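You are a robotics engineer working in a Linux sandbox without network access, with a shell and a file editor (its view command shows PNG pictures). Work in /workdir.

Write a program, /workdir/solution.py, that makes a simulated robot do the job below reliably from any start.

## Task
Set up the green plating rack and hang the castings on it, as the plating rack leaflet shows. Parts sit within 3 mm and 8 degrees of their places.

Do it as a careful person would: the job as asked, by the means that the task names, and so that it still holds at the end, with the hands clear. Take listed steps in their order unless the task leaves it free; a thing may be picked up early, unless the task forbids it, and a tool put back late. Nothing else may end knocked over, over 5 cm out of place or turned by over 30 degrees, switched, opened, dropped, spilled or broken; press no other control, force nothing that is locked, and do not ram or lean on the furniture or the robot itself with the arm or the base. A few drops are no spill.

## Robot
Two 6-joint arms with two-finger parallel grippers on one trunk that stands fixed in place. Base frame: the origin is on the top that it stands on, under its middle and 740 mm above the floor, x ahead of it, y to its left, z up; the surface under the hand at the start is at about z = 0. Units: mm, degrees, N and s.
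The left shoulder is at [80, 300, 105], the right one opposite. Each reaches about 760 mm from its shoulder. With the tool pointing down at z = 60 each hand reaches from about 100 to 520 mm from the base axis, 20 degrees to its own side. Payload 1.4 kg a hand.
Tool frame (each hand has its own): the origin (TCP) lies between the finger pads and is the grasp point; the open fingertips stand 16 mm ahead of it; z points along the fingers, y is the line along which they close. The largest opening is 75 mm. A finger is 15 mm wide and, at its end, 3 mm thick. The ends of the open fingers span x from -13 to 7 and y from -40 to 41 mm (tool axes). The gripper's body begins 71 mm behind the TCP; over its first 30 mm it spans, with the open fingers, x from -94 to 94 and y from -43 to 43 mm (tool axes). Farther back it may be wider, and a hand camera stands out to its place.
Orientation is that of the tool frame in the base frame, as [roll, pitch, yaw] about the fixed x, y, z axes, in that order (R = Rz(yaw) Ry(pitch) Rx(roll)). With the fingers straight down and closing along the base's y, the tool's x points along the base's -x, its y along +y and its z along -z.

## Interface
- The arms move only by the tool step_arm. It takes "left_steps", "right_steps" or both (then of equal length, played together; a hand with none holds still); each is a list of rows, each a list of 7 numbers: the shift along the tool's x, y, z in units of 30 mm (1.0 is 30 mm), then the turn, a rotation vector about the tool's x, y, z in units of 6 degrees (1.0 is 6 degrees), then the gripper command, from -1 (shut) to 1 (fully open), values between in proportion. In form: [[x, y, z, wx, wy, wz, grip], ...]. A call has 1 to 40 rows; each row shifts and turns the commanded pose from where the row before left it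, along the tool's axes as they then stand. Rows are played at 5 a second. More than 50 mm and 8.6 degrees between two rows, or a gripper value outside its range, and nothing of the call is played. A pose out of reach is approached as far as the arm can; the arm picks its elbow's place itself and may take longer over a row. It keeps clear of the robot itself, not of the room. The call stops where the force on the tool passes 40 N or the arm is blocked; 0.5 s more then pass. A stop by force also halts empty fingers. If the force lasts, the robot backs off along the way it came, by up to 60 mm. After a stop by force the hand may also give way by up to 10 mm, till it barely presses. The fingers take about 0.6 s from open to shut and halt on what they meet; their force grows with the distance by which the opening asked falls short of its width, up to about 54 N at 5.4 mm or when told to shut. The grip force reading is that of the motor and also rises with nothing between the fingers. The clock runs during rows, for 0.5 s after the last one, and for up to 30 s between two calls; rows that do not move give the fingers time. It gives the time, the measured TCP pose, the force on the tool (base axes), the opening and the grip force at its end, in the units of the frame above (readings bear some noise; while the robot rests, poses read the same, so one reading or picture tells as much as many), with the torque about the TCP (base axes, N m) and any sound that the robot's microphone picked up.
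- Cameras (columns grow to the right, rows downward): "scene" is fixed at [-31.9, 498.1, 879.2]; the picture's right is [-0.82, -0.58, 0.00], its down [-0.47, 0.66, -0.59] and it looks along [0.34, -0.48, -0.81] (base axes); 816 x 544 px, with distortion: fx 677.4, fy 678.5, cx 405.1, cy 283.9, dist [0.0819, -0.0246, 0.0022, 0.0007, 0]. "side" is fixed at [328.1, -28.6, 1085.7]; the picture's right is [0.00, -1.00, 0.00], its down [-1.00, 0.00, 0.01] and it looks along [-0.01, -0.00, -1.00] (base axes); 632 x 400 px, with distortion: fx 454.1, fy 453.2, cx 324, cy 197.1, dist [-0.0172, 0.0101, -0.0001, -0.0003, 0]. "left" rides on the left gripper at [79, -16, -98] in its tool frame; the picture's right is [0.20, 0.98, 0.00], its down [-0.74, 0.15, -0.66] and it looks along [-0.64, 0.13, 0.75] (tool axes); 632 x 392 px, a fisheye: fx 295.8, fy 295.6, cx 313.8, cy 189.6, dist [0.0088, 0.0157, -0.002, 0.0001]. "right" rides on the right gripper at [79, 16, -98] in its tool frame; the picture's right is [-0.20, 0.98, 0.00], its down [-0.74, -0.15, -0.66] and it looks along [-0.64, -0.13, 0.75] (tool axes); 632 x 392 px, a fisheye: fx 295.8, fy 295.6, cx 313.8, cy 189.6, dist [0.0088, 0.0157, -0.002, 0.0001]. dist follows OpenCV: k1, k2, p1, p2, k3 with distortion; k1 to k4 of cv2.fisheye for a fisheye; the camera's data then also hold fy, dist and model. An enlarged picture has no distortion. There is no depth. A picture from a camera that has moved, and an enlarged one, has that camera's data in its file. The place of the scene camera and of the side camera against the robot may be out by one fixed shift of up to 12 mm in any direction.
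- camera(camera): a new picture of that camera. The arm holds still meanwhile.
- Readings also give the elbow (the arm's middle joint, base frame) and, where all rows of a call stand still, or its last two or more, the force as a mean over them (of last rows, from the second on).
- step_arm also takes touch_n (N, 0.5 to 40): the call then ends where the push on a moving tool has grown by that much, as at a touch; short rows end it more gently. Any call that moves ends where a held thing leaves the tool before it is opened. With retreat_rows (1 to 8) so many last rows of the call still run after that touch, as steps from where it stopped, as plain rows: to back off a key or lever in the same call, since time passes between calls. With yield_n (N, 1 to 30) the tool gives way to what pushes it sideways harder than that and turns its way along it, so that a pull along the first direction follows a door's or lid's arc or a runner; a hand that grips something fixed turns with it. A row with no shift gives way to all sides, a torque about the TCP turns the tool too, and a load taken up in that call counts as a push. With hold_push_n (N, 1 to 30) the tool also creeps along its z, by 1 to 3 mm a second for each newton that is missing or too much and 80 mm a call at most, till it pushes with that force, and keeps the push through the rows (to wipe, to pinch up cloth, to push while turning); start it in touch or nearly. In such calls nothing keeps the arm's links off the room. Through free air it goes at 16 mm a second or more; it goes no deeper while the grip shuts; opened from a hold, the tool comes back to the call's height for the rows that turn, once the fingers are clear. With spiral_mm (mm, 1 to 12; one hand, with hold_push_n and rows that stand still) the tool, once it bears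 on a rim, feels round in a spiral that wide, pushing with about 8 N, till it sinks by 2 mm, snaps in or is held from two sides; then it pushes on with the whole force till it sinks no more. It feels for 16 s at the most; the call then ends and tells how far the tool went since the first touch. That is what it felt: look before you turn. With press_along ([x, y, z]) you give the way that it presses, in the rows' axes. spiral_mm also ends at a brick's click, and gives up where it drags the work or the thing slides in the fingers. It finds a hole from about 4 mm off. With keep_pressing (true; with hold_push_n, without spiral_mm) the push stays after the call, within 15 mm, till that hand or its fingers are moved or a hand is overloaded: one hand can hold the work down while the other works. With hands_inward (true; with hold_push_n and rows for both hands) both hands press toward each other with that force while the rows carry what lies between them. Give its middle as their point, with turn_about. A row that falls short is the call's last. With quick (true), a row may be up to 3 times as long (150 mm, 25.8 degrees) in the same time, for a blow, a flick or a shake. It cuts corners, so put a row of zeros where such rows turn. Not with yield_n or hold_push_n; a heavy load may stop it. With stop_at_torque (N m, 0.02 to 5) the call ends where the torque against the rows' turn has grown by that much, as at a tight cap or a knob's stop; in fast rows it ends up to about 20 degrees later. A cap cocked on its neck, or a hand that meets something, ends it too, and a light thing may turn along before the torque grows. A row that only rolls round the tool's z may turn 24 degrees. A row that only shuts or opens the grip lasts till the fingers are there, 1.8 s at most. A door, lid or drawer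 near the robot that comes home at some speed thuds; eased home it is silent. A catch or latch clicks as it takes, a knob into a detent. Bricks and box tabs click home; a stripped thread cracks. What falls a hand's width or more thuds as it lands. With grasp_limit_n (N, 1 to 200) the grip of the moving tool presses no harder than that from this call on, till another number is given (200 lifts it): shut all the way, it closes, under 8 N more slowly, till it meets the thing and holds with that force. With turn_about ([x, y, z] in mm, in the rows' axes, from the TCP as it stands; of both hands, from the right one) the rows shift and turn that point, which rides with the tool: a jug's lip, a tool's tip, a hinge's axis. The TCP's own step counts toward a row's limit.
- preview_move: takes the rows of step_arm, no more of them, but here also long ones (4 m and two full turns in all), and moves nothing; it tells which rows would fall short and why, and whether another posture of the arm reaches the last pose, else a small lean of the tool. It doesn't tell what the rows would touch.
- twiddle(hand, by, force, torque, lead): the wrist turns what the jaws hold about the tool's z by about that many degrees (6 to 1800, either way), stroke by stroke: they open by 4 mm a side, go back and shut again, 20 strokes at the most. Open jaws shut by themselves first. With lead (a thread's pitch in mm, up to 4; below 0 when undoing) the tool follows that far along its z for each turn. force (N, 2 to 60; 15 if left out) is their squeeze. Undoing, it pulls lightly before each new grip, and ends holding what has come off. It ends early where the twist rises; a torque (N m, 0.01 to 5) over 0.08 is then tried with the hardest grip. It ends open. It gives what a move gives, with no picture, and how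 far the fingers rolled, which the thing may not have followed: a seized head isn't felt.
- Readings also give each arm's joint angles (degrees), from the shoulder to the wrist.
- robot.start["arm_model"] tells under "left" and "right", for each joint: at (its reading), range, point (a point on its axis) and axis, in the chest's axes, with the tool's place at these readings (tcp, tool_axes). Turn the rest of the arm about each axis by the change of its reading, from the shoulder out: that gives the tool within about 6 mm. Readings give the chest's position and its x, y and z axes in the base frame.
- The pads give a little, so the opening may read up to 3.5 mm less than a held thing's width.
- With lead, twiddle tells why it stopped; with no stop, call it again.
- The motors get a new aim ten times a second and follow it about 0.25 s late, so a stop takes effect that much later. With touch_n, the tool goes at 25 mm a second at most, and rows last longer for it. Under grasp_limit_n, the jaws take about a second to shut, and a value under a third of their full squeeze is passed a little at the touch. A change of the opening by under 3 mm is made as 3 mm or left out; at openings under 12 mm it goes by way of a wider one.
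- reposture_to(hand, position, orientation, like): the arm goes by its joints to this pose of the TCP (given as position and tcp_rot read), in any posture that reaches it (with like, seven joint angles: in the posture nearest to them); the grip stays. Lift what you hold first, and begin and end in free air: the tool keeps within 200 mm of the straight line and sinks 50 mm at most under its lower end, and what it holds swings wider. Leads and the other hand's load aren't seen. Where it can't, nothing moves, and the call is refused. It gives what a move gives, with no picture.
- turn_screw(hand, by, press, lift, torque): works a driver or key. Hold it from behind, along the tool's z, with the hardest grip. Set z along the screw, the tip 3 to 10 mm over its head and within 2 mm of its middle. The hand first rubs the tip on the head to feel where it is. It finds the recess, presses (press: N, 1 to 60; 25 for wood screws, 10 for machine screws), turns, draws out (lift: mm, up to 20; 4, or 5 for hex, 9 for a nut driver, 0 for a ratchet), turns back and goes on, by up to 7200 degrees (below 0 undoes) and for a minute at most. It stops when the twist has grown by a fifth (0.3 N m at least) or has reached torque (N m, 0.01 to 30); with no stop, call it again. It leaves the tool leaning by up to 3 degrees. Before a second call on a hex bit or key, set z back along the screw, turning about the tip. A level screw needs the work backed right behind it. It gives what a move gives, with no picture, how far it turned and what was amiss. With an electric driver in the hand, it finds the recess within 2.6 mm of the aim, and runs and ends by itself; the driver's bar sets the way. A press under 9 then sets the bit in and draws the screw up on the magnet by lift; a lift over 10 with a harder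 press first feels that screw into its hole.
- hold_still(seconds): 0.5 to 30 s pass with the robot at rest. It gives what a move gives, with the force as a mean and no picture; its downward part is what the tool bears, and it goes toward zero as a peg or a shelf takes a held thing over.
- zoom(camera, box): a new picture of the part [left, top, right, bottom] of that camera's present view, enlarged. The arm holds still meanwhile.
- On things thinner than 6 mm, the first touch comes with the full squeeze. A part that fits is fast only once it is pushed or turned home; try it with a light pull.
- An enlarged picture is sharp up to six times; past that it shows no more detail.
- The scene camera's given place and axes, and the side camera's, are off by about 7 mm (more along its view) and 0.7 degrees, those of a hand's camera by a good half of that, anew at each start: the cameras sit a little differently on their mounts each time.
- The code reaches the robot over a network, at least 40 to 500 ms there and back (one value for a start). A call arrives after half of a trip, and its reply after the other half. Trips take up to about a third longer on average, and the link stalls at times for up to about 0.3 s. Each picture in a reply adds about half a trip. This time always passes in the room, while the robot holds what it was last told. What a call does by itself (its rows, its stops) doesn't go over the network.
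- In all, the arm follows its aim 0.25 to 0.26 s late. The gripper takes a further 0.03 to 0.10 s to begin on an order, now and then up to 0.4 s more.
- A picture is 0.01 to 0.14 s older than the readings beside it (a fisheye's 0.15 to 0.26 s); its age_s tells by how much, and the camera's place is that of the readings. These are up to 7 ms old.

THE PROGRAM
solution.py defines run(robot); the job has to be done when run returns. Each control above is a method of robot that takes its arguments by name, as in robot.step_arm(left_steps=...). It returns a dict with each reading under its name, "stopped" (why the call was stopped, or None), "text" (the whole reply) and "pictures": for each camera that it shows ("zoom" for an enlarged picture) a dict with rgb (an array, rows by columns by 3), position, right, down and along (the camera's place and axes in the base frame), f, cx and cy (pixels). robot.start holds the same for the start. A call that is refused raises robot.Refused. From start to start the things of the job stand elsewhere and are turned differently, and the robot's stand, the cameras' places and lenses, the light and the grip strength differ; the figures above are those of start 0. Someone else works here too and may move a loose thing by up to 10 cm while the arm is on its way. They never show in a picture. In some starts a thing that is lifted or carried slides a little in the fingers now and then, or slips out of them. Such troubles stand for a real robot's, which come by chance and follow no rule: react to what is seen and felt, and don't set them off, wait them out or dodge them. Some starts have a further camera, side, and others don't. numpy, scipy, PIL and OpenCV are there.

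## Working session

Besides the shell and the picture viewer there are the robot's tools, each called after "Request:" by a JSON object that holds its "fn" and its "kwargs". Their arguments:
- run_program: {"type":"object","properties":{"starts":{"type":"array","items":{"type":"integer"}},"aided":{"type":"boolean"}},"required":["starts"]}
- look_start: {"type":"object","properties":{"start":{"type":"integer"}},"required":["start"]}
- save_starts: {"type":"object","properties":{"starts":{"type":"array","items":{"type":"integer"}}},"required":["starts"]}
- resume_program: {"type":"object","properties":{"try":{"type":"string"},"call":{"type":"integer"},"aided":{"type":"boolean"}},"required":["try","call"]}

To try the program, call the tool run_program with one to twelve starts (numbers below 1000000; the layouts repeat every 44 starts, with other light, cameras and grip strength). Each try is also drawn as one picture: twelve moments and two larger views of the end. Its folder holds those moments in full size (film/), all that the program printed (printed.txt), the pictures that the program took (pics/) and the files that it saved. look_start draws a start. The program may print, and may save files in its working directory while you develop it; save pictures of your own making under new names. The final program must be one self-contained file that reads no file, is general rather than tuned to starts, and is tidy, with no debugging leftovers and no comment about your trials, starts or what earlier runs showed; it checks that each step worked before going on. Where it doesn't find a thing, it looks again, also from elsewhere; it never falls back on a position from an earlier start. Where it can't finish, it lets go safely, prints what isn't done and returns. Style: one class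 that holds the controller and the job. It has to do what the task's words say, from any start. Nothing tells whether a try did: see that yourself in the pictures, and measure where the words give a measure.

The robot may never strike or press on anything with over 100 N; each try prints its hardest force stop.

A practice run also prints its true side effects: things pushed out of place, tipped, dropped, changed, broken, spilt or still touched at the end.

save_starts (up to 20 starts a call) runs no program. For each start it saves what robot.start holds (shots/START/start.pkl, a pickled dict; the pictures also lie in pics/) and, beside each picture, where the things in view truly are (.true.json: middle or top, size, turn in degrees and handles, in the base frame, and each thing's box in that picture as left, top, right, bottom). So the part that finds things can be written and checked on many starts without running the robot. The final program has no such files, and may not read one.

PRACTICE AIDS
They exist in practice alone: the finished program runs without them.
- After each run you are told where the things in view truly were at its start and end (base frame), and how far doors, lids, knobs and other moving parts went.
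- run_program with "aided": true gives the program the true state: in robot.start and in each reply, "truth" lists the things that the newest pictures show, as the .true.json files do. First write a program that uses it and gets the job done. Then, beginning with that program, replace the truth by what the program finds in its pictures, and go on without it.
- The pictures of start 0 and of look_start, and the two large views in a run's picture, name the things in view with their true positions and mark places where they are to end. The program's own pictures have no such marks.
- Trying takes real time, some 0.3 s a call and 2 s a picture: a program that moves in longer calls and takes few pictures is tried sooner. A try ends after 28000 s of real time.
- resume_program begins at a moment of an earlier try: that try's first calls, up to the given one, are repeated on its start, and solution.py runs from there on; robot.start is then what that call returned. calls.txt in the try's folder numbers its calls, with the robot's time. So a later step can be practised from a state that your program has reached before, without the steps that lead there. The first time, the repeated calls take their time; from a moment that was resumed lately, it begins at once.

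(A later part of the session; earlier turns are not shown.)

Request:
{"fn": "run_program", "kwargs": {"starts": [16,10,36,0,1,2,11,12,13,14,15,17], "aided": true}}

```text
start 16: the program ran to its end; ended at 931 s after 356 calls; force stops 0; side effects: none; picture: runs/073_start16/film.png
truly, at the start (base frame, mm): plating rack frame middle [390.0, 40.0, 108.0], turned -90.0 degrees; pronged bar middle [230.0, 204.0, 9.0], turned 0.0 degrees; pronged bar middle [309.0, 288.0, 9.0], turned -1.0 degrees; pronged bar middle [410.0, 351.0, 9.0], turned 172.0 degrees; cast ring middle [160.0, -48.0, 12.0], turned -150.0 degrees; cast ring middle [465.0, -129.0, 12.0], turned 75.0 degrees; cast ring middle [483.0, -225.0, 12.0], turned 118.0 degrees; cast ring middle [315.0, -290.0, 12.0], turned 31.0 degrees; cast medium hoop middle [290.0, -197.0, 20.0], turned -90.0 degrees; cast medium hoop middle [330.0, -197.0, 20.0], turned -90.0 degrees; cast medium hoop middle [370.0, -197.0, 20.0], turned -90.0 degrees; cast medium hoop middle [410.0, -197.0, 20.0], turned -90.0 degrees; cast large hoop middle [290.0, -141.0, 23.0], turned -90.0 degrees; cast large hoop middle [330.0, -141.0, 23.0], turned -90.0 degrees; cast large hoop middle [370.0, -141.0, 23.0], turned -90.0 degrees; cast large hoop middle [410.0, -141.0, 23.0], turned -90.0 degrees
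truly, at the end (base frame, mm): plating rack frame middle [390.0, 40.0, 108.0], turned -90.0 degrees; pronged bar middle [319.0, 41.0, 71.0], turned -90.0 degrees; pronged bar middle [364.0, 40.0, 121.0], turned -90.0 degrees; pronged bar middle [409.0, 41.0, 171.0], turned -90.0 degrees; cast ring middle [160.0, -48.0, 12.0], turned -150.0 degrees; cast ring middle [465.0, -129.0, 12.0], turned 75.0 degrees; cast ring middle [483.0, -225.0, 12.0], turned 118.0 degrees; cast ring middle [315.0, -290.0, 12.0], turned 31.0 degrees; cast medium hoop middle [290.0, -197.0, 20.0], turned -90.0 degrees; cast medium hoop middle [330.0, -197.0, 20.0], turned -90.0 degrees; cast medium hoop middle [370.0, -197.0, 20.0], turned -90.0 degrees; cast medium hoop middle [410.0, -197.0, 20.0], turned -90.0 degrees; cast large hoop middle [290.0, -141.0, 23.0], turned -90.0 degrees; cast large hoop middle [330.0, -141.0, 23.0], turned -90.0 degrees; cast large hoop middle [370.0, -141.0, 23.0], turned -90.0 degrees; cast large hoop middle [410.0, -141.0, 23.0], turned -90.0 degrees
drop 2 [  3.  -2. 195.   0.  -0.  -3.]
b0.7/1 b0.5/1 b1.1/2 r- r- r- r- m- m- m- m- l- l- l- l- h- h-

start 10: the program ran to its end; ended at 538 s after 249 calls; force stops 0; side effects: none; picture: runs/073_start10/film.png
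truly, at the start (base frame, mm): plating rack frame middle [350.0, 65.0, 108.0], turned -90.0 degrees; pronged bar middle [302.0, 224.0, 9.0], turned -1.0 degrees; pronged bar middle [350.0, 270.0, 9.0], turned 0.0 degrees; pronged bar middle [313.0, 334.0, 9.0], turned 8.0 degrees; cast ring middle [120.0, -165.0, 12.0], turned 135.0 degrees; cast ring middle [246.0, -258.0, 12.0], turned -162.0 degrees; cast ring middle [220.0, -101.0, 12.0], turned -114.0 degrees; cast ring middle [325.0, -290.0, 12.0], turned 76.0 degrees; cast medium hoop middle [332.0, -159.0, 20.0], turned -98.0 degrees; cast medium hoop middle [371.0, -165.0, 20.0], turned -98.0 degrees; cast medium hoop middle [411.0, -170.0, 20.0], turned -98.0 degrees; cast medium hoop middle [451.0, -176.0, 20.0], turned -98.0 degrees; cast large hoop middle [340.0, -104.0, 23.0], turned -98.0 degrees; cast large hoop middle [379.0, -109.0, 23.0], turned -98.0 degrees; cast large hoop middle [419.0, -115.0, 23.0], turned -98.0 degrees; cast large hoop middle [458.0, -120.0, 23.0], turned -98.0 degrees
truly, at the end (base frame, mm): plating rack frame middle [350.0, 65.0, 108.0], turned -90.0 degrees; pronged bar middle [324.0, 65.0, 121.0], turned -90.0 degrees; pronged bar middle [279.0, 66.0, 71.0], turned -90.0 degrees; pronged bar middle [369.0, 65.0, 171.0], turned -90.0 degrees; cast ring middle [120.0, -165.0, 12.0], turned 135.0 degrees; cast ring middle [246.0, -258.0, 12.0], turned -162.0 degrees; cast ring middle [220.0, -101.0, 12.0], turned -114.0 degrees; cast ring middle [325.0, -290.0, 12.0], turned 76.0 degrees; cast medium hoop middle [332.0, -159.0, 20.0], turned -98.0 degrees; cast medium hoop middle [371.0, -165.0, 20.0], turned -98.0 degrees; cast medium hoop middle [411.0, -170.0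, 20.0], turned -98.0 degrees; cast medium hoop middle [451.0, -176.0, 20.0], turned -98.0 degrees; cast large hoop middle [340.0, -104.0, 23.0], turned -98.0 degrees; cast large hoop middle [379.0, -109.0, 23.0], turned -98.0 degrees; cast large hoop middle [419.0, -115.0, 23.0], turned -98.0 degrees; cast large hoop middle [458.0, -120.0, 23.0], turned -98.0 degrees
drop 2 [-81.  -1. 146. -17.   2.  47.]
b0.9/1 b0.6/1 b2.0/3 r- r- r- r- m- m- m- m- l- l- l- l- h- h-

start 36: the program ran to its end; ended at 835 s after 399 calls; force stops 0; side effects: none; picture: runs/073_start36/film.png
truly, at the start (base frame, mm): plating rack frame middle [400.0, 97.0, 108.0], turned -92.0 degrees; pronged bar middle [350.0, 264.0, 9.0], turned 0.0 degrees; pronged bar middle [364.0, 323.0, 9.0], turned 2.0 degrees; pronged bar middle [341.0, 396.0, 9.0], turned 3.0 degrees; cast ring middle [413.0, -247.0, 12.0], turned -52.0 degrees; cast ring middle [220.0, -29.0, 12.0], turned -92.0 degrees; cast ring middle [484.0, -137.0, 12.0], turned -107.0 degrees; cast medium hoop middle [312.0, -128.0, 20.0], turned -90.0 degrees; cast medium hoop middle [352.0, -128.0, 20.0], turned -90.0 degrees; cast medium hoop middle [392.0, -128.0, 20.0], turned -90.0 degrees; cast medium hoop middle [432.0, -128.0, 20.0], turned -90.0 degrees; cast large hoop middle [312.0, -72.0, 23.0], turned -90.0 degrees; cast large hoop middle [352.0, -72.0, 23.0], turned -90.0 degrees; cast large hoop middle [392.0, -72.0, 23.0], turned -90.0 degrees; cast large hoop middle [432.0, -72.0, 23.0], turned -90.0 degrees; copper hook middle [183.0, 229.0, 6.0], turned 178.0 degrees
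truly, at the end (base frame, mm): plating rack frame middle [400.0, 97.0, 108.0], turned -92.0 degrees; pronged bar middle [419.0, 97.0, 171.0], turned -92.0 degrees; pronged bar middle [329.0, 101.0, 71.0], turned -92.0 degrees; pronged bar middle [374.0, 99.0, 121.0], turned -92.0 degrees; cast ring middle [413.0, -247.0, 12.0], turned -52.0 degrees; cast ring middle [220.0, -29.0, 12.0], turned -92.0 degrees; cast ring middle [209.0, -148.0, 12.0], turned -3.0 degrees; cast ring middle [484.0, -137.0, 12.0], turned -107.0 degrees; cast medium hoop middle [312.0, -128.0, 20.0], turned -90.0 degrees; cast medium hoop middle [352.0, -128.0, 20.0], turned -90.0 degrees; cast medium hoop middle [392.0, -128.0, 20.0], turned -90.0 degrees; cast medium hoop middle [432.0, -128.0, 20.0], turned -90.0 degrees; cast large hoop middle [312.0, -72.0, 23.0], turned -90.0 degrees; cast large hoop middle [352.0, -72.0, 23.0], turned -90.0 degrees; cast large hoop middle [392.0, -72.0, 23.0], turned -90.0 degrees; cast large hoop middle [432.0, -72.0, 23.0], turned -90.0 degrees
drop 0 [-56.  22. 143.  -3.  -4.  15.]
b0.8/1 b0.5/1 b1.0/1 r- r- r- r- m- m- m- m- l- l- l- l- h- h-

start 0: the program ran to its end; ended at 608 s after 278 calls; force stops 0; side effects: none; picture: runs/073_start0/film.png
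truly, at the start (base frame, mm): plating rack frame middle [393.0, 29.0, 108.0], turned -92.0 degrees; pronged bar middle [368.0, 214.0, 9.0], turned -4.0 degrees; pronged bar middle [418.0, 280.0, 9.0], turned 1.0 degrees; pronged bar middle [398.0, 354.0, 9.0], turned -5.0 degrees; cast ring middle [273.0, -87.0, 12.0], turned 178.0 degrees; cast ring middle [163.0, 4.0, 12.0], turned -35.0 degrees; cast ring middle [355.0, -337.0, 12.0], turned 143.0 degrees; cast ring middle [269.0, 26.0, 12.0], turned 91.0 degrees; cast medium hoop middle [329.0, -228.0, 20.0], turned -83.0 degrees; cast medium hoop middle [368.0, -223.0, 20.0], turned -83.0 degrees; cast medium hoop middle [408.0, -218.0, 20.0], turned -83.0 degrees; cast medium hoop middle [448.0, -213.0, 20.0], turned -83.0 degrees; cast large hoop middle [322.0, -172.0, 23.0], turned -83.0 degrees; cast large hoop middle [361.0, -167.0, 23.0], turned -83.0 degrees; cast large hoop middle [401.0, -162.0, 23.0], turned -83.0 degrees; cast large hoop middle [441.0, -157.0, 23.0], turned -83.0 degrees
truly, at the end (base frame, mm): plating rack frame middle [393.0, 29.0, 108.0], turned -92.0 degrees; pronged bar middle [322.0, 33.0, 71.0], turned -92.0 degrees; pronged bar middle [411.0, 28.0, 171.0], turned -92.0 degrees; pronged bar middle [367.0, 31.0, 121.0], turned -92.0 degrees; cast ring middle [273.0, -87.0, 12.0], turned 178.0 degrees; cast ring middle [163.0, 4.0, 12.0], turned -35.0 degrees; cast ring middle [355.0, -337.0, 12.0], turned 143.0 degrees; cast ring middle [269.0, 26.0, 12.0], turned 91.0 degrees; cast medium hoop middle [329.0, -228.0, 20.0], turned -83.0 degrees; cast medium hoop middle [368.0, -223.0, 20.0], turned -83.0 degrees; cast medium hoop middle [408.0, -218.0, 20.0], turned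 -83.0 degrees; cast medium hoop middle [448.0, -213.0, 20.0], turned -83.0 degrees; cast large hoop middle [322.0, -172.0, 23.0], turned -83.0 degrees; cast large hoop middle [361.0, -167.0, 23.0], turned -83.0 degrees; cast large hoop middle [401.0, -162.0, 23.0], turned -83.0 degrees; cast large hoop middle [441.0, -157.0, 23.0], turned -83.0 degrees
drop 0 [ -2.  59. 316. -36.  -9.  52.]
b1.0/1 b0.9/0 b0.6/1 r- r- r- r- m- m- m- m- l- l- l- l- h- h-

start 1: the program ran to its end; ended at 677 s after 279 calls; force stops 0; side effects: none; picture: runs/073_start1/film.png
truly, at the start (base frame, mm): plating rack frame middle [357.0, 56.0, 108.0], turned -92.0 degrees; pronged bar middle [350.0, 214.0, 9.0], turned 0.0 degrees; pronged bar middle [399.0, 303.0, 9.0], turned 11.0 degrees; pronged bar middle [416.0, 377.0, 9.0], turned 178.0 degrees; cast ring middle [161.0, 54.0, 12.0], turned -50.0 degrees; cast ring middle [223.0, -71.0, 12.0], turned -62.0 degrees; cast ring middle [167.0, -28.0, 12.0], turned 166.0 degrees; cast ring middle [92.0, -121.0, 12.0], turned -67.0 degrees; cast medium hoop middle [290.0, -227.0, 20.0], turned -91.0 degrees; cast medium hoop middle [330.0, -228.0, 20.0], turned -91.0 degrees; cast medium hoop middle [370.0, -229.0, 20.0], turned -91.0 degrees; cast medium hoop middle [410.0, -230.0, 20.0], turned -91.0 degrees; cast large hoop middle [292.0, -171.0, 23.0], turned -91.0 degrees; cast large hoop middle [332.0, -172.0, 23.0], turned -91.0 degrees; cast large hoop middle [372.0, -173.0, 23.0], turned -91.0 degrees; cast large hoop middle [412.0, -174.0, 23.0], turned -91.0 degrees
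truly, at the end (base frame, mm): plating rack frame middle [357.0, 56.0, 108.0], turned -92.0 degrees; pronged bar middle [331.0, 58.0, 121.0], turned -92.0 degrees; pronged bar middle [286.0, 59.0, 71.0], turned -92.0 degrees; pronged bar middle [376.0, 55.0, 171.0], turned -92.0 degrees; cast ring middle [161.0, 54.0, 12.0], turned -50.0 degrees; cast ring middle [223.0, -71.0, 12.0], turned -62.0 degrees; cast ring middle [167.0, -28.0, 12.0], turned 166.0 degrees; cast ring middle [92.0, -121.0, 12.0], turned -67.0 degrees; cast medium hoop middle [290.0, -227.0, 20.0], turned -91.0 degrees; cast medium hoop middle [330.0, -228.0, 20.0], turned -91.0 degrees; cast medium hoop middle [370.0, -229.0, 20.0], turned -91.0 degrees; cast medium hoop middle [410.0, -230.0, 20.0], turned -91.0 degrees; cast large hoop middle [292.0, -171.0, 23.0], turned -91.0 degrees; cast large hoop middle [332.0, -172.0, 23.0], turned -91.0 degrees; cast large hoop middle [372.0, -173.0, 23.0], turned -91.0 degrees; cast large hoop middle [412.0, -174.0, 23.0], turned -91.0 degrees
drop 1 [-25.  60. 218.   5.  -2.  30.]
b0.7/1 b1.1/1 b1.2/1 r- r- r- r- m- m- m- m- l- l- l- l- h- h-

start 2: the program ran to its end; ended at 659 s after 302 calls; force stops 0; side effects: none; picture: runs/073_start2/film.png
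truly, at the start (base frame, mm): plating rack frame middle [364.0, 27.0, 108.0], turned -90.0 degrees; pronged bar middle [302.0, 200.0, 9.0], turned -2.0 degrees; pronged bar middle [324.0, 263.0, 9.0], turned -1.0 degrees; pronged bar middle [392.0, 356.0, 9.0], turned -14.0 degrees; cast ring middle [244.0, -49.0, 12.0], turned -162.0 degrees; cast ring middle [182.0, -226.0, 12.0], turned 60.0 degrees; cast ring middle [369.0, -308.0, 12.0], turned 91.0 degrees; cast ring middle [399.0, -319.0, 12.0], turned -92.0 degrees; cast medium hoop middle [275.0, -197.0, 20.0], turned -92.0 degrees; cast medium hoop middle [315.0, -198.0, 20.0], turned -92.0 degrees; cast medium hoop middle [355.0, -199.0, 20.0], turned -92.0 degrees; cast medium hoop middle [395.0, -200.0, 20.0], turned -92.0 degrees; cast large hoop middle [277.0, -141.0, 23.0], turned -92.0 degrees; cast large hoop middle [317.0, -142.0, 23.0], turned -92.0 degrees; cast large hoop middle [356.0, -143.0, 23.0], turned -92.0 degrees; cast large hoop middle [396.0, -144.0, 23.0], turned -92.0 degrees
truly, at the end (base frame, mm): plating rack frame middle [364.0, 27.0, 108.0], turned -90.0 degrees; pronged bar middle [383.0, 26.0, 171.0], turned -90.0 degrees; pronged bar middle [293.0, 28.0, 71.0], turned -90.0 degrees; pronged bar middle [338.0, 28.0, 121.0], turned -90.0 degrees; cast ring middle [244.0, -49.0, 12.0], turned -162.0 degrees; cast ring middle [182.0, -226.0, 12.0], turned 60.0 degrees; cast ring middle [369.0, -308.0, 12.0], turned 91.0 degrees; cast ring middle [399.0, -319.0, 12.0], turned -92.0 degrees; cast medium hoop middle [275.0, -197.0, 20.0], turned -92.0 degrees; cast medium hoop middle [315.0, -198.0, 20.0], turned -92.0 degrees; cast medium hoop middle [355.0, -199.0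, 20.0], turned -92.0 degrees; cast medium hoop middle [395.0, -200.0, 20.0], turned -92.0 degrees; cast large hoop middle [277.0, -141.0, 23.0], turned -92.0 degrees; cast large hoop middle [317.0, -142.0, 23.0], turned -92.0 degrees; cast large hoop middle [356.0, -143.0, 23.0], turned -92.0 degrees; cast large hoop middle [396.0, -144.0, 23.0], turned -92.0 degrees
drop 0 [-79. 121. 172.  -3.  -2.  44.]
b0.8/1 b0.7/1 b1.4/1 r- r- r- r- m- m- m- m- l- l- l- l- h- h-

start 11: the program ran to its end; ended at 932 s after 397 calls; force stops 1, the hardest at 42 N; side effects: none; picture: runs/073_start11/film.png
truly, at the start (base frame, mm): plating rack frame middle [402.0, -64.0, 108.0], turned -88.0 degrees; pronged bar middle [349.0, 115.0, 9.0], turned 1.0 degrees; pronged bar middle [467.0, 212.0, 9.0], turned -174.0 degrees; pronged bar middle [89.0, 45.0, 9.0], turned -86.0 degrees; cast ring middle [470.0, -285.0, 12.0], turned -72.0 degrees; cast ring middle [219.0, -293.0, 12.0], turned 35.0 degrees; cast ring middle [469.0, -395.0, 12.0], turned 149.0 degrees; cast ring middle [397.0, -413.0, 12.0], turned -117.0 degrees; cast medium hoop middle [283.0, -288.0, 20.0], turned -91.0 degrees; cast medium hoop middle [323.0, -289.0, 20.0], turned -91.0 degrees; cast medium hoop middle [363.0, -289.0, 20.0], turned -91.0 degrees; cast medium hoop middle [403.0, -290.0, 20.0], turned -91.0 degrees; cast large hoop middle [285.0, -232.0, 23.0], turned -91.0 degrees; cast large hoop middle [325.0, -233.0, 23.0], turned -91.0 degrees; cast large hoop middle [365.0, -233.0, 23.0], turned -91.0 degrees; cast large hoop middle [405.0, -234.0, 23.0], turned -91.0 degrees
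truly, at the end (base frame, mm): plating rack frame middle [402.0, -64.0, 108.0], turned -88.0 degrees; pronged bar middle [331.0, -65.0, 71.0], turned -88.0 degrees; pronged bar middle [421.0, -62.0, 171.0], turned -88.0 degrees; pronged bar middle [376.0, -65.0, 121.0], turned -88.0 degrees; cast ring middle [470.0, -285.0, 12.0], turned -72.0 degrees; cast ring middle [219.0, -293.0, 12.0], turned 35.0 degrees; cast ring middle [469.0, -395.0, 12.0], turned 149.0 degrees; cast ring middle [397.0, -413.0, 12.0], turned -117.0 degrees; cast medium hoop middle [283.0, -288.0, 20.0], turned -91.0 degrees; cast medium hoop middle [323.0, -289.0, 20.0], turned -91.0 degrees; cast medium hoop middle [363.0, -289.0, 20.0], turned -91.0 degrees; cast medium hoop middle [403.0, -290.0, 20.0], turned -91.0 degrees; cast large hoop middle [285.0, -232.0, 23.0], turned -91.0 degrees; cast large hoop middle [325.0, -233.0, 23.0], turned -91.0 degrees; cast large hoop middle [365.0, -233.0, 23.0], turned -91.0 degrees; cast large hoop middle [405.0, -234.0, 23.0], turned -91.0 degrees
drop 0 [-33.   0. 181. -13.  -7.  27.]
b0.8/0 b0.9/0 b2.0/1 r- r- r- r- m- m- m- m- l- l- l- l- h- h-

start 12: the program ran to its end; ended at 577 s after 290 calls; force stops 0; side effects: none; picture: runs/073_start12/film.png
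truly, at the start (base frame, mm): plating rack frame middle [340.0, -10.0, 108.0], turned -90.0 degrees; pronged bar middle [251.0, 165.0, 9.0], turned 4.0 degrees; pronged bar middle [299.0, 219.0, 9.0], turned 0.0 degrees; pronged bar middle [420.0, 299.0, 9.0], turned -13.0 degrees; cast ring middle [224.0, -49.0, 12.0], turned -112.0 degrees; cast ring middle [207.0, -123.0, 12.0], turned -80.0 degrees; cast ring middle [169.0, -315.0, 12.0], turned -114.0 degrees; cast ring middle [421.0, -342.0, 12.0], turned 68.0 degrees; cast medium hoop middle [240.0, -247.0, 20.0], turned -90.0 degrees; cast medium hoop middle [280.0, -247.0, 20.0], turned -90.0 degrees; cast medium hoop middle [320.0, -247.0, 20.0], turned -90.0 degrees; cast medium hoop middle [360.0, -247.0, 20.0], turned -90.0 degrees; cast large hoop middle [240.0, -191.0, 23.0], turned -90.0 degrees; cast large hoop middle [280.0, -191.0, 23.0], turned -90.0 degrees; cast large hoop middle [320.0, -191.0, 23.0], turned -90.0 degrees; cast large hoop middle [360.0, -191.0, 23.0], turned -90.0 degrees
truly, at the end (base frame, mm): plating rack frame middle [340.0, -10.0, 108.0], turned -90.0 degrees; pronged bar middle [314.0, -9.0, 121.0], turned -90.0 degrees; pronged bar middle [269.0, -9.0, 71.0], turned -90.0 degrees; pronged bar middle [359.0, -9.0, 171.0], turned -90.0 degrees; cast ring middle [224.0, -49.0, 12.0], turned -112.0 degrees; cast ring middle [207.0, -123.0, 12.0], turned -80.0 degrees; cast ring middle [169.0, -315.0, 12.0], turned -114.0 degrees; cast ring middle [421.0, -342.0, 12.0], turned 68.0 degrees; cast medium hoop middle [240.0, -247.0, 20.0], turned -90.0 degrees; cast medium hoop middle [280.0, -247.0, 20.0], turned -90.0 degrees; cast medium hoop middle [320.0, -247.0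, 20.0], turned -90.0 degrees; cast medium hoop middle [360.0, -247.0, 20.0], turned -90.0 degrees; cast large hoop middle [240.0, -191.0, 23.0], turned -90.0 degrees; cast large hoop middle [280.0, -191.0, 23.0], turned -90.0 degrees; cast large hoop middle [320.0, -191.0, 23.0], turned -90.0 degrees; cast large hoop middle [360.0, -191.0, 23.0], turned -90.0 degrees
drop 0 [-71.   8. 148.  -5.  -4.   3.]
b1.0/0 b0.8/1 b0.8/2 r- r- r- r- m- m- m- m- l- l- l- l- h- h-

start 13: the program ran to its end; ended at 689 s after 282 calls; force stops 0; side effects: none; picture: runs/073_start13/film.png
truly, at the start (base frame, mm): plating rack frame middle [390.0, 40.0, 108.0], turned -90.0 degrees; pronged bar middle [381.0, 210.0, 9.0], turned -4.0 degrees; pronged bar middle [309.0, 270.0, 9.0], turned -1.0 degrees; pronged bar middle [311.0, 342.0, 9.0], turned 9.0 degrees; cast ring middle [379.0, -356.0, 12.0], turned 168.0 degrees; cast ring middle [278.0, 57.0, 12.0], turned -22.0 degrees; cast ring middle [96.0, 10.0, 12.0], turned -81.0 degrees; cast ring middle [303.0, -248.0, 12.0], turned 55.0 degrees; cast medium hoop middle [340.0, -197.0, 20.0], turned -93.0 degrees; cast medium hoop middle [380.0, -199.0, 20.0], turned -93.0 degrees; cast medium hoop middle [420.0, -201.0, 20.0], turned -93.0 degrees; cast medium hoop middle [460.0, -203.0, 20.0], turned -93.0 degrees; cast large hoop middle [342.0, -141.0, 23.0], turned -93.0 degrees; cast large hoop middle [382.0, -143.0, 23.0], turned -93.0 degrees; cast large hoop middle [422.0, -145.0, 23.0], turned -93.0 degrees; cast large hoop middle [462.0, -147.0, 23.0], turned -93.0 degrees
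truly, at the end (base frame, mm): plating rack frame middle [390.0, 40.0, 108.0], turned -90.0 degrees; pronged bar middle [318.0, 41.0, 71.0], turned -90.0 degrees; pronged bar middle [364.0, 41.0, 121.0], turned -90.0 degrees; pronged bar middle [409.0, 40.0, 171.0], turned -90.0 degrees; cast ring middle [379.0, -356.0, 12.0], turned 168.0 degrees; cast ring middle [278.0, 57.0, 12.0], turned -22.0 degrees; cast ring middle [96.0, 10.0, 12.0], turned -81.0 degrees; cast ring middle [303.0, -248.0, 12.0], turned 55.0 degrees; cast medium hoop middle [340.0, -197.0, 20.0], turned -93.0 degrees; cast medium hoop middle [380.0, -199.0, 20.0], turned -93.0 degrees; cast medium hoop middle [420.0, -201.0, 20.0], turned -93.0 degrees; cast medium hoop middle [460.0, -203.0, 20.0], turned -93.0 degrees; cast large hoop middle [342.0, -141.0, 23.0], turned -93.0 degrees; cast large hoop middle [382.0, -143.0, 23.0], turned -93.0 degrees; cast large hoop middle [422.0, -145.0, 23.0], turned -93.0 degrees; cast large hoop middle [462.0, -147.0, 23.0], turned -93.0 degrees
drop 1 [-61.  86. 213. -34.  -5.  70.]
b0.9/1 b0.9/1 b1.4/2 r- r- r- r- m- m- m- m- l- l- l- l- h- h-

start 14: the program ran to its end; ended at 514 s after 265 calls; force stops 0; side effects: none; picture: runs/073_start14/film.png
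truly, at the start (base frame, mm): plating rack frame middle [338.0, 87.0, 108.0], turned -95.0 degrees; pronged bar middle [312.0, 257.0, 9.0], turned -3.0 degrees; pronged bar middle [325.0, 318.0, 9.0], turned -4.0 degrees; pronged bar middle [273.0, 403.0, 9.0], turned -4.0 degrees; cast ring middle [303.0, -281.0, 12.0], turned 11.0 degrees; cast ring middle [170.0, -19.0, 12.0], turned 161.0 degrees; cast ring middle [202.0, -185.0, 12.0], turned 50.0 degrees; cast ring middle [206.0, -144.0, 12.0], turned -95.0 degrees; cast medium hoop middle [268.0, -158.0, 20.0], turned -93.0 degrees; cast medium hoop middle [308.0, -160.0, 20.0], turned -93.0 degrees; cast medium hoop middle [348.0, -162.0, 20.0], turned -93.0 degrees; cast medium hoop middle [388.0, -164.0, 20.0], turned -93.0 degrees; cast large hoop middle [271.0, -102.0, 23.0], turned -93.0 degrees; cast large hoop middle [311.0, -104.0, 23.0], turned -93.0 degrees; cast large hoop middle [351.0, -106.0, 23.0], turned -93.0 degrees; cast large hoop middle [391.0, -108.0, 23.0], turned -93.0 degrees
truly, at the end (base frame, mm): plating rack frame middle [325.0, 60.0, 108.0], turned -95.0 degrees; pronged bar middle [254.0, 67.0, 71.0], turned -95.0 degrees; pronged bar middle [299.0, 63.0, 121.0], turned -95.0 degrees; pronged bar middle [344.0, 59.0, 171.0], turned -95.0 degrees; cast ring middle [303.0, -281.0, 12.0], turned 11.0 degrees; cast ring middle [170.0, -19.0, 12.0], turned 161.0 degrees; cast ring middle [202.0, -185.0, 12.0], turned 50.0 degrees; cast ring middle [206.0, -144.0, 12.0], turned -95.0 degrees; cast medium hoop middle [268.0, -158.0, 20.0], turned -93.0 degrees; cast medium hoop middle [308.0, -160.0, 20.0], turned -93.0 degrees; cast medium hoop middle [348.0, -162.0, 20.0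], turned -93.0 degrees; cast medium hoop middle [388.0, -164.0, 20.0], turned -93.0 degrees; cast large hoop middle [271.0, -102.0, 23.0], turned -93.0 degrees; cast large hoop middle [311.0, -104.0, 23.0], turned -93.0 degrees; cast large hoop middle [351.0, -106.0, 23.0], turned -93.0 degrees; cast large hoop middle [391.0, -108.0, 23.0], turned -93.0 degrees
drop 0 [-68.   0. 120.  -3.  -2.  -0.]
b0.9/0 b0.8/1 b0.6/2 r- r- r- r- m- m- m- m- l- l- l- l- h- h-

start 15: the program ran to its end; ended at 785 s after 355 calls; force stops 0; side effects: none; picture: runs/073_start15/film.png
truly, at the start (base frame, mm): plating rack frame middle [390.0, 46.0, 108.0], turned -90.0 degrees; pronged bar middle [391.0, 206.0, 9.0], turned -2.0 degrees; pronged bar middle [374.0, 285.0, 9.0], turned -4.0 degrees; pronged bar middle [512.0, 365.0, 9.0], turned -172.0 degrees; cast ring middle [197.0, -152.0, 12.0], turned 4.0 degrees; cast ring middle [272.0, -12.0, 12.0], turned -139.0 degrees; cast ring middle [372.0, -338.0, 12.0], turned 58.0 degrees; cast ring middle [466.0, -251.0, 12.0], turned -175.0 degrees; cast medium hoop middle [290.0, -197.0, 20.0], turned -90.0 degrees; cast medium hoop middle [330.0, -197.0, 20.0], turned -90.0 degrees; cast medium hoop middle [370.0, -197.0, 20.0], turned -90.0 degrees; cast medium hoop middle [410.0, -197.0, 20.0], turned -90.0 degrees; cast large hoop middle [290.0, -141.0, 23.0], turned -90.0 degrees; cast large hoop middle [330.0, -141.0, 23.0], turned -90.0 degrees; cast large hoop middle [370.0, -141.0, 23.0], turned -90.0 degrees; cast large hoop middle [410.0, -141.0, 23.0], turned -90.0 degrees
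truly, at the end (base frame, mm): plating rack frame middle [390.0, 46.0, 108.0], turned -90.0 degrees; pronged bar middle [319.0, 48.0, 71.0], turned -90.0 degrees; pronged bar middle [364.0, 45.0, 121.0], turned -90.0 degrees; pronged bar middle [409.0, 47.0, 171.0], turned -90.0 degrees; cast ring middle [197.0, -152.0, 12.0], turned 4.0 degrees; cast ring middle [272.0, -12.0, 12.0], turned -139.0 degrees; cast ring middle [372.0, -338.0, 12.0], turned 58.0 degrees; cast ring middle [466.0, -251.0, 12.0], turned -175.0 degrees; cast medium hoop middle [290.0, -197.0, 20.0], turned -90.0 degrees; cast medium hoop middle [330.0, -197.0, 20.0], turned -90.0 degrees; cast medium hoop middle [370.0, -197.0, 20.0], turned -90.0 degrees; cast medium hoop middle [410.0, -197.0, 20.0], turned -90.0 degrees; cast large hoop middle [290.0, -141.0, 23.0], turned -90.0 degrees; cast large hoop middle [330.0, -141.0, 23.0], turned -90.0 degrees; cast large hoop middle [370.0, -141.0, 23.0], turned -90.0 degrees; cast large hoop middle [410.0, -141.0, 23.0], turned -90.0 degrees
drop 0 [-40.  27. 134.  -1.  -6.   8.]
b0.8/0 b0.5/0 b0.4/2 r- r- r- r- m- m- m- m- l- l- l- l- h- h-

start 17: the program ran to its end; ended at 607 s after 280 calls; force stops 0; side effects: none; picture: runs/073_start17/film.png
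truly, at the start (base frame, mm): plating rack frame middle [379.0, 45.0, 108.0], turned -82.0 degrees; pronged bar middle [355.0, 222.0, 9.0], turned -1.0 degrees; pronged bar middle [344.0, 280.0, 9.0], turned 7.0 degrees; pronged bar middle [383.0, 359.0, 9.0], turned 10.0 degrees; cast ring middle [435.0, -319.0, 12.0], turned -16.0 degrees; cast ring middle [113.0, -61.0, 12.0], turned 75.0 degrees; cast ring middle [116.0, 53.0, 12.0], turned -159.0 degrees; cast ring middle [148.0, -186.0, 12.0], turned -123.0 degrees; cast medium hoop middle [315.0, -189.0, 20.0], turned -91.0 degrees; cast medium hoop middle [355.0, -189.0, 20.0], turned -91.0 degrees; cast medium hoop middle [395.0, -190.0, 20.0], turned -91.0 degrees; cast medium hoop middle [435.0, -190.0, 20.0], turned -91.0 degrees; cast large hoop middle [316.0, -133.0, 23.0], turned -91.0 degrees; cast large hoop middle [356.0, -133.0, 23.0], turned -91.0 degrees; cast large hoop middle [396.0, -134.0, 23.0], turned -91.0 degrees; cast large hoop middle [436.0, -134.0, 23.0], turned -91.0 degrees
truly, at the end (base frame, mm): plating rack frame middle [379.0, 45.0, 108.0], turned -82.0 degrees; pronged bar middle [397.0, 47.0, 171.0], turned -82.0 degrees; pronged bar middle [308.0, 36.0, 71.0], turned -82.0 degrees; pronged bar middle [353.0, 42.0, 121.0], turned -82.0 degrees; cast ring middle [435.0, -319.0, 12.0], turned -16.0 degrees; cast ring middle [113.0, -61.0, 12.0], turned 75.0 degrees; cast ring middle [116.0, 53.0, 12.0], turned -159.0 degrees; cast ring middle [148.0, -186.0, 12.0], turned -123.0 degrees; cast medium hoop middle [315.0, -189.0, 20.0], turned -91.0 degrees; cast medium hoop middle [355.0, -189.0, 20.0], turned -91.0 degrees; cast medium hoop middle [395.0, -190.0,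 20.0], turned -91.0 degrees; cast medium hoop middle [435.0, -190.0, 20.0], turned -91.0 degrees; cast large hoop middle [316.0, -133.0, 23.0], turned -91.0 degrees; cast large hoop middle [356.0, -133.0, 23.0], turned -91.0 degrees; cast large hoop middle [396.0, -134.0, 23.0], turned -91.0 degrees; cast large hoop middle [436.0, -134.0, 23.0], turned -91.0 degrees
drop 1 [-10.  34. 211.  -7.  -5.  17.]
b1.0/1 b0.5/1 b0.9/1 r- r- r- r- m- m- m- m- l- l- l- l- h- h-
```

```bash
cd /workdir; cp old/final_066.py solution.py; for s in 16 10 36 0 1 2 11 12 13 14 15 17; do echo == $s; grep "FALLEN\|SALV\|PRINT\|MOVED" runs/073_start$s/log.txt | grep -v dropped | cut -c1-150; done
```

```text
== 16
[186 433s/366]   FALLEN [   1. -117.  130.    1.  113.  131.] prongs [-0.7 -0.   0.7] top [ 0.7 -0.   0.7]
[186 433s/388]   SALV left ('-90', 0, 1, 4, 0) 6 14.8
[194 477s/407] PRINT something is in the way to the bar 
[222 546s/473]   FALLEN [   2. -117.  130.    1.  113.  130.] prongs [-0.7 -0.   0.7] top [ 0.7 -0.   0.7]
[222 546s/495]   SALV left ('-50', 0, 1, 4, 15) 10 16.2
[230 596s/516] PRINT something is in the way to the bar 
[259 666s/577]   FALLEN [   2. -117.  130.    1.  113.  131.] prongs [-0.7 -0.   0.7] top [ 0.7 -0.   0.7]
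[259 666s/590]   SALV right ('-50', 52, -1, -4, 15) 7 18.8
== 10
[163 324s/325]   FALLEN [ -21.  -86.  134. -129.   72.    7.] prongs [-0.7  0.   0.7] top [0.5 0.7 0.5]
[163 324s/341]   SALV left ('-90', -52, 1, 0, 15) 2 5.0
== 36
[123 223s/210]   FALLEN [   1.  -82.    8. -110.  120.    8.] prongs [-0. -0.  1.] top [0.9 0.5 0. ]
[123 223s/300]   SALV left ('-90', 0, 1, 0, 15) 16 8.6
[324 695s/693] PRINT the bar does not go into its seat 
== 0
[62 116s/112] PRINT the bar is not where it was 
[129 249s/263]   FALLEN [  42.  -35.    9. -129.  119.    8.] prongs [-0. -0.  1.] top [0.7 0.7 0. ]
[129 249s/320]   SALV right ('-90', -102, -1, 0, 15) 11 9.0
== 1
[130 276s/267]   FALLEN [ 34. -26.  10. -80. 149. 106.] prongs [ 0.5 -0.1  0.8] top [ 0.7  0.6 -0.3]
[130 276s/327]   SALV left ('180', 102, 1, 0, 15) 18 10.6
[158 369s/382] PRINT the bar has shifted in the left hand 
== 2
[104 197s/177]   FALLEN [ -22.   -9.   16. -140.  188.    7.] prongs [-0.5 -0.3  0.8] top [0.7 0.4 0.6]
[104 197s/199]   SALV right ('-90+', 0, -1, 0, 15) 15 8.3
== 11
[105 223s/208]   FALLEN [  23. -120.   14.  -74.   89.   14.] prongs [-0.9 -0.4  0. ] top [0. 0. 1.]
[105 223s/308]   SALV left ('0', 0, 1, 0, 30) 21 8.8
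[276 662s/640] PRINT the left arm stopped: stopped in row 2 (left hand): the force on the tool passed its limit at 42 N (the readings are from after t
[309 720s/685] PRINT the left arm stopped: stopped in row 11 (left hand): the held thing left the tool; the commanded pose is now the measured one 
== 12
[112 192s/187]   FALLEN [-63. -99.  15. -77. 131.  24.] prongs [-1.  -0.1  0. ] top [ 0. -0.  1.]
[112 192s/243]   SALV left ('0', 0, 1, 0, 15) 12 5.8
[201 402s/415] PRINT the bar is not where it was 
== 13
[139 336s/307]   FALLEN [ -53.   16.   95. -245.  108.    9.] prongs [-0.1 -0.8 -0.6] top [-0.5 -0.4  0.7]
[139 336s/332]   SALV left ('0', 0, 1, 0, 15) 8 4.8
== 14
[14 22s/20] !! RACK MOVED [325.0, 60.0, 108.0] -95.0 0
[111 196s/200]   FALLEN [ -61. -115.   83.  -68.  115.   86.] prongs [-1.  -0.  -0.1] top [-0.1 -0.   1. ]
[111 196s/242]   SALV left ('0', 0, 1, 0, 15) 6 4.2
== 15
[107 210s/202]   FALLEN [-19. -80.   8. -56. 131.  93.] prongs [ 0.1 -0.4  0.9] top [ 1.   0.2 -0. ]
[107 210s/275]   SALV left ('-90', 0, 1, 0, 30) 19 8.2
[293 647s/636] PRINT the bar has shifted in the right hand 
== 17
[131 252s/240]   FALLEN [ 40. -60.  11. -64. 128.  92.] prongs [ 0.4 -0.1  0.9] top [ 0.8  0.6 -0.3]
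[131 252s/314]   SALV right ('-130', 0, 1, 0, 15) 23 12.0
```

```bash
cd /workdir; awk -F'[][ ]' '$2>=218 && $2<=312' runs/073_start11/log.txt | grep -v "\] *rack \[\|sight_rack\|identify\|find_" | cut -c1-170 | head -90
```

```text
[219 525s/538]   TOUCH 1.0 [-0.4  0.  -1.1  0.  -0.3 -0.1] F [1.0, 0.7, 5.1]
[221 530s/542]   grip 20.0 20.3 
[222 532s/543] plan bar
[222 532s/543]   -> right [170.  39.   9.] grasp [  -0.  -62.   13. -120.  120.   15.] via False 2.5
[222 532s/543] pick right bar 
[223 534s/544] travel right
[225 537s/547]   fit#195 sight_part cbar v102right sc 0.81 n215 [171.   40.9  12.5  -0.3]
[225 537s/547]   CORRECT right [170. -22.  22.] [-0.6 -1.5 -3.7] [-0.2 -0.3 -0.6]
[225 537s/547]   is [162.0, 35.0, 9.0, -88.0, 0]
[227 540s/549]   fit#196 sight_part cbar v103right sc 0.83 n192 [169.4  40.4  11.7  -0.2]
[227 540s/549]   is [162.0, 35.0, 9.0, -88.0, 0]
[228 543s/550]   settle 0 [-0.7 -0.2  0.6  0.1 -0.1  0. ] -> [-0.7 -0.2  0.6  0.1 -0.1  0. ] F [0.3, 0.3, 0.9]
[229 544s/552]   grip 0 5.3 
[231 548s/555]   fit#197 sight_held cbar v104right sc 0.84 n102 [-0.39  0.99  0.5   1.03  0.22 -0.22]
[231 548s/555] seat_part right bar
[231 548s/555] travel right
[232 554s/560] travel left
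[234 558s/565]   fit#200 sight_held cbar v105right sc 0.96 n83 [ 0.05 -0.8   0.09 -0.7  -0.02 -0.14]
[237 562s/569]   fit#204 sight_held cbar v107right sc 0.94 n79 [-0.07 -0.48  0.14 -0.44 -0.   -0.06]
[237 562s/569]   fit#205 refit cbar v106left sc 0.93 n271 [ 0.01  1.36  0.12  1.45 -0.46  0.02]
[237 562s/569]   seen True [-1.   5.6 30.9] TRUE [-0.9  5.9 29.9 -1.   4. ]
[238 564s/571]   settle 0 [ 0.2  0.1  0.1 -0.1 -0.1  0.2] -> [ 0.2  0.1  0.1 -0.1 -0.1  0.2] F [-2.9, -1.7, -1.6]
[239 567s/573]   settle 0 [-0.8 -0.8  0.5  0.2 -0.  -0. ] -> [-0.8 -0.8  0.5  0.2 -0.  -0. ] F [4.5, 2.9, 1.2]
[243 574s/582]   fit#209 sight_held cbar v109right sc 0.59 n83 [ 0.11 -1.82  0.73 -1.25  0.1  -0.11]
[243 574s/582]   fit#210 sight_held cbar v109right sc 0.60 n82 [ 0.66 -0.93 -7.72 -8.4  -0.03  0.19]
[243 574s/582]   fit#211 sight_held cbar v109right sc 0.36 n148 [-0.2   1.97 -7.08 -2.69  0.   -0.2 ]
[243 574s/582]   fit#212 sight_held cbar v109right sc 0.42 n64 [ 0.16 -0.81 -0.36 -0.27  0.    0.  ]
[243 574s/582]   fit#213 sight_held cbar v109right sc 0.19 n190 [-0.63  0.25  3.9   3.49  0.04  0.61]
[243 574s/582]   fit#214 sight_held cbar v109right sc 0.53 n59 [ 0.05 -2.82 -2.47 -2.72 -0.01 -0.12]
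[243 574s/582]   fit#215 sight_held cbar v109right sc 0.13 n190 [-0.58  0.95 20.06 17.76  0.22  0.23]
[243 574s/582]   fit#216 sight_held cbar v109right sc 0.48 n62 [-0.13 -5.47 -4.98 -6.36  0.    0.02]
[243 574s/582]   fit#217 sight_held cbar v109right sc 0.13 n250 [-0.55  0.16 -1.39  5.03  0.03  0.15]
[243 574s/582]   fit#218 sight_held cbar v109right sc 0.14 n72 [ 0.03 -3.37 -4.62 -6.56 -0.03  0.11]
[243 574s/582]   fit#219 sight_held cbar v109right sc 0.07 n190 [ 0.23  0.3   3.99  3.46  0.02 -0.09]
[243 574s/582]   fit#220 refit cbar v108left sc 0.87 n263 [ 0.01  1.97 -0.71  1.24 -0.43  0.16]
[243 574s/582]   seen True [-0.4 -0.8  1.3] TRUE [-0.1 -0.1  0.9  0.   1. ]
[243 574s/582]   before [-0.4  0.7  1.3  0.6 -0.1  0.2] TRUE [-0.1 -0.1  0.9  0.   1. ]
[244 576s/583]   grip 16.0 16.3 TRUE [-0.1 -0.1 -0.1  0.   0. ]
[245 579s/584] inspect right bar
[247 579s/586]   fit#224 sight_at_rack cbar v111right sc 0.91 n142 [ 0.25 -1.77  0.09 -1.58  0.78 -0.27]
[247 579s/586]   fit#225 refit cbar v110left sc 0.83 n275 [ 0.01  1.7  -0.98  1.11 -1.18  0.19]
[247 579s/586]   MISS bar [-0.2 -0.9  0.3] [0.9 0.5] yaw 0 TRUE [-0.1 -0.1 -0.1  0.   0. ]
[247 579s/586] plan bar
[247 579s/587]   -> left [471. 190.   9.] grasp [  -0.  -62.   13. -120.  120.   15.] via (array([350., 160.,   9.]), -30) 13.3
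[247 579s/587] pick left bar 
[247 579s/587] travel right
[249 588s/591] travel left
[251 591s/593]   fit#226 sight_part cbar v112left sc 0.89 n247 [469.  191.1   8.4 -86.2]
[251 591s/593]   CORRECT left [410. 187.  23.] [ 2.3 -0.2  0.5] [ 0.5 -0.2  0. ]
[251 591s/593]   is [467.0, 212.0, 9.0, -174.0, 0]
[253 595s/596]   fit#227 sight_part cbar v113left sc 0.79 n214 [469.7 190.9   8.7 -86. ]
[253 595s/596]   is [467.0, 212.0, 9.0, -174.0, 0]
[254 597s/597]   settle 0 [ 1.1  0.8  0.2  0.  -0.1 -0.2] -> [ 1.1  0.8  0.2  0.  -0.1 -0.2] F [0.6, -0.3, 2.5]
[255 598s/598]   grip 0 5.3 
[257 602s/602]   fit#228 sight_held cbar v114left sc 0.90 n60 [-0.09  0.62 -0.32  0.21  0.15  0.24]
[257 602s/602] set_down left
[257 602s/602] travel left
[259 610s/608]   settle 0 [-0.7 -0.7  0.3 -0.1 -0.1  0.1] -> [-0.7 -0.7  0.3 -0.1 -0.1  0.1] F [-0.5, 0.5, 0.5]
[260 613s/610]   TOUCH 8.1 [-1.   0.4 -8.1  0.1  0.2  0.5] F [-0.3, -1.4, 5.2]
[262 618s/614]   grip 20.0 20.3 
[263 620s/615] plan bar
[263 620s/615]   -> right [349. 159.   9.] grasp [  -0.  -36.   12. -108.  108.   33.] via False 10.4
[263 620s/615] pick right bar 
[263 620s/616] travel left
[265 628s/619] travel right
[267 637s/624]   fit#229 sight_part cbar v115right sc 0.39 n254 [359.5 153.9  12.1 -30.3]
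[267 637s/625]   fit#230 sight_part cbar v115right sc 0.43 n255 [360.7 147.1   0.6 -30.3]
[267 637s/625]   fit#231 tumbled_bar cbar v115right sc 0.34 n339 [357.4 152.5  14.3 -30.5]
[267 637s/625]   fit#232 tumbled_bar cbar v115right sc 0.56 n304 [356.5 158.   17.5 -31.2]
[267 637s/625]   fit#233 tumbled_bar cbar v115right sc 0.59 n295 [356.4 154.3  11.9 -30.2]
[267 637s/625]   fit#234 tumbled_bar cbar v115right sc 0.49 n224 [357.7 156.5  12.3 -21.3]
[267 637s/625]   fit#235 tumbled_bar cbar v115right sc 0.56 n216 [355.6 153.3  11.9 -14.4]
[267 637s/625]   fit#236 tumbled_bar cbar v115right sc 0.84 n232 [358.4 155.2   8.5 147.3]
[267 637s/625]   fit#237 tumbled_bar cbar v115right sc 0.73 n264 [355.3 152.   13.3 150.6]
[267 637s/625]   fit#238 tumbled_bar cbar v115right sc 0.33 n303 [359.  154.4  13.2 149.4]
[267 637s/625]   fit#239 tumbled_bar cbar v115right sc 0.41 n232 [353.4 159.9  16.6 149.6]
[267 637s/625]   fit#240 tumbled_bar cbar v115right sc 0.27 n322 [357.6 153.1  14.7 148.3]
[267 637s/625]   fit#241 tumbled_bar cbar v115right sc 0.58 n320 [354.4 153.7  16.3 149.1]
[267 637s/625]   fit#242 tumbled_bar cbar v115right sc 0.66 n313 [355.1 151.2  10.3 151. ]
[267 637s/625]   fit#243 tumbled_bar cbar v115right sc 0.41 n258 [363.1 165.   12.1 155. ]
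[267 637s/625]   fit#244 tumbled_bar cbar v115right sc 0.96 n218 [356.4 151.2   6.4 152. ]
[267 637s/625]   fit#245 tumbled_bar cbar v115right sc 0.95 n216 [356.7 151.4   6.9 -32.6]
[267 637s/625]   fit#246 tumbled_bar cbar v115right sc 0.91 n211 [355.5 151.8  11.9 -30.4]
[267 637s/625]   fit#247 tumbled_bar cbar v115right sc 0.37 n257 [358.5 156.2  16.5 -33. ]
[267 637s/625]   fit#248 tumbled_bar cbar v115right sc 0.39 n195 [355.2 160.5  14.  -30.1]
[267 637s/625]   fit#249 tumbled_bar cbar v115right sc 0.41 n199 [358.3 153.2  14.1 149.4]
[267 637s/625]   fit#250 tumbled_bar cbar v115right sc 0.37 n227 [350.5 152.8  11.1 149.1]
[267 637s/625]   fit#251 tumbled_bar cbar v115right sc 0.28 n291 [359.2 156.3  15.5 146.9]
[267 637s/625]   fit#252 tumbled_bar cbar v115right sc 0.58 n291 [354.1 152.3  17.7 149.3]
[267 637s/625]   fit#253 tumbled_bar cbar v115right sc 0.37 n305 [356.1 154.   13.7 142.5]
```

```bash
cd /workdir; awk -F'[][ ]' '$2>=267 && $2<=335' runs/073_start11/log.txt | grep -v "\] *rack \[\|sight_rack\|identify\|find_\|tumbled" | cut -c1-200 | head -60; python3 v.py r73.11 s400 244 v116 v117 map; ls runs/073_start11/film
```

```text
[267 637s/624]   fit#229 sight_part cbar v115right sc 0.39 n254 [359.5 153.9  12.1 -30.3]
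[267 637s/625]   fit#230 sight_part cbar v115right sc 0.43 n255 [360.7 147.1   0.6 -30.3]
[267 637s/625]   is [357.0, 163.0, 14.0, -118.0, 90]
[268 640s/626] plan bar
[268 640s/627]   -> left [359. 156.   7.] grasp [-14. -55.   0. -69.  69. -69.] via (array([305., 120.,   3.]), -90) 42.8
[268 640s/627] pick left bar 
[268 640s/627] travel right
[270 649s/632] travel left
[272 654s/635]   fit#267 sight_part cbar v116left sc 0.58 n238 [356.7 156.3   4.  -29.5]
[272 654s/635]   fit#268 sight_part cbar v116left sc 0.73 n242 [358.9 154.2  -0.9 -28.7]
[272 654s/635]   CORRECT left [381. 207.  20.] [0.5 1.8 7.9] [0.2 0.2 0.4]
[272 654s/635]   is [357.0, 163.0, 14.0, -118.0, 90]
[274 658s/638]   fit#269 sight_part cbar v117left sc 0.53 n247 [360.3 153.7   0.5 -27.9]
[274 658s/638]   fit#270 sight_part cbar v117left sc 0.62 n252 [362.7 151.3  -4.1 -29.7]
[274 658s/638]   is [357.0, 163.0, 14.0, -118.0, 90]
[276 662s/640]   text step_arm ['stopped in row 2 (left hand): the force on the tool passed its limit at 42 N (the readings are from after the stop); the commanded pose is now the measured one']
[276 662s/640] !! pick the left arm stopped: stopped in row 2 (left hand): the force on the tool passed its limit at 42 N (the readings are from after the stop); the commanded pose is now the measured
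[276 662s/640] PRINT the left arm stopped: stopped in row 2 (left hand): the force on the tool passed its limit at 42 N (the readings are from after the stop); the commanded pose is now the measured o
[276 662s/640] recover
[278 666s/641] survey
[278 666s/641] travel left
[280 678s/647] travel right
[283 680s/650]   fit#271 check_rack frame v118scene sc 0.98 n533 [-0.96 -0.31  0.02 -0.02 -0.01 -0.23]
[283 680s/650]   fit#272 check_rack frame v119side sc 0.94 n523 [-0.9  -0.86 -0.02  0.   -0.01 -0.04]
[296 680s/666] plan bar
[296 680s/666]   -> left [359. 157.   3.] grasp [-14.  55.   0.  69.  69.  69.] via False 19.1
[296 680s/666] pick left bar 
[296 680s/666] travel right
[298 691s/668] travel left
[301 704s/675]   fit#307 sight_part cbar v133left sc 0.91 n279 [357.6 154.4   0.4 138.2]
[301 704s/675]   CORRECT left [387. 204.  17.] [1.5 2.4 2.4] [0.3 0.4 0.2]
[301 704s/675]   is [357.0, 163.0, 14.0, -118.0, 90]
[303 708s/678]   fit#308 sight_part cbar v134left sc 0.93 n212 [359.  155.1   0.5 150.8]
[303 708s/678]   is [357.0, 163.0, 14.0, -118.0, 90]
[307 716s/681]   settle 3 [ 0.3 -0.8 -1.4  0.1  0.1 -0.2] -> [ 0.2 -0.7 -1.6  0.1  0.1 -0.1] F [-3.9, 1.6, 2.5]
[308 717s/683]   grip 0 17.2 
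[309 720s/685]   text step_arm ['stopped in row 11 (left hand): the held thing left the tool; the commanded pose is now the measured one']
[309 720s/685] PRINT the left arm stopped: stopped in row 11 (left hand): the held thing left the tool; the commanded pose is now the measured one 
[309 720s/685] recover
[311 722s/687]   grip 28.0 28.0 
[312 724s/687] survey
[312 724s/688] travel left
[314 737s/694] travel right
[317 739s/697]   fit#309 check_rack frame v135scene sc 0.98 n532 [-1.17 -0.74  0.02 -0.01 -0.   -0.26]
[317 739s/697]   fit#310 check_rack frame v136side sc 0.94 n530 [-1.16 -1.25  0.01  0.01 -0.01 -0.09]
[317 739s/698] travel left
[320 751s/704] travel left
[322 759s/708] travel left
[324 770s/714] travel right
[326 774s/716] travel right
[328 781s/721] travel right
[330 790s/725]   fit#315 gauged_view green v141scene sc 0.98 n768 [-2.5  -1.04  0.09  0.   -0.04 -0.26]
[331 790s/726]   fit#316 gauged_view green v142side sc 0.97 n738 [-2.39 -1.35 -0.01 -0.06 -0.06 -0.31]
00_0s.png
01_25s.png
02_69s.png
03_98s.png
04_126s.png
05_202s.png
06_274s.png
07_395s.png
08_491s.png
09_610s.png
10_844s.png
11_932s.png
```

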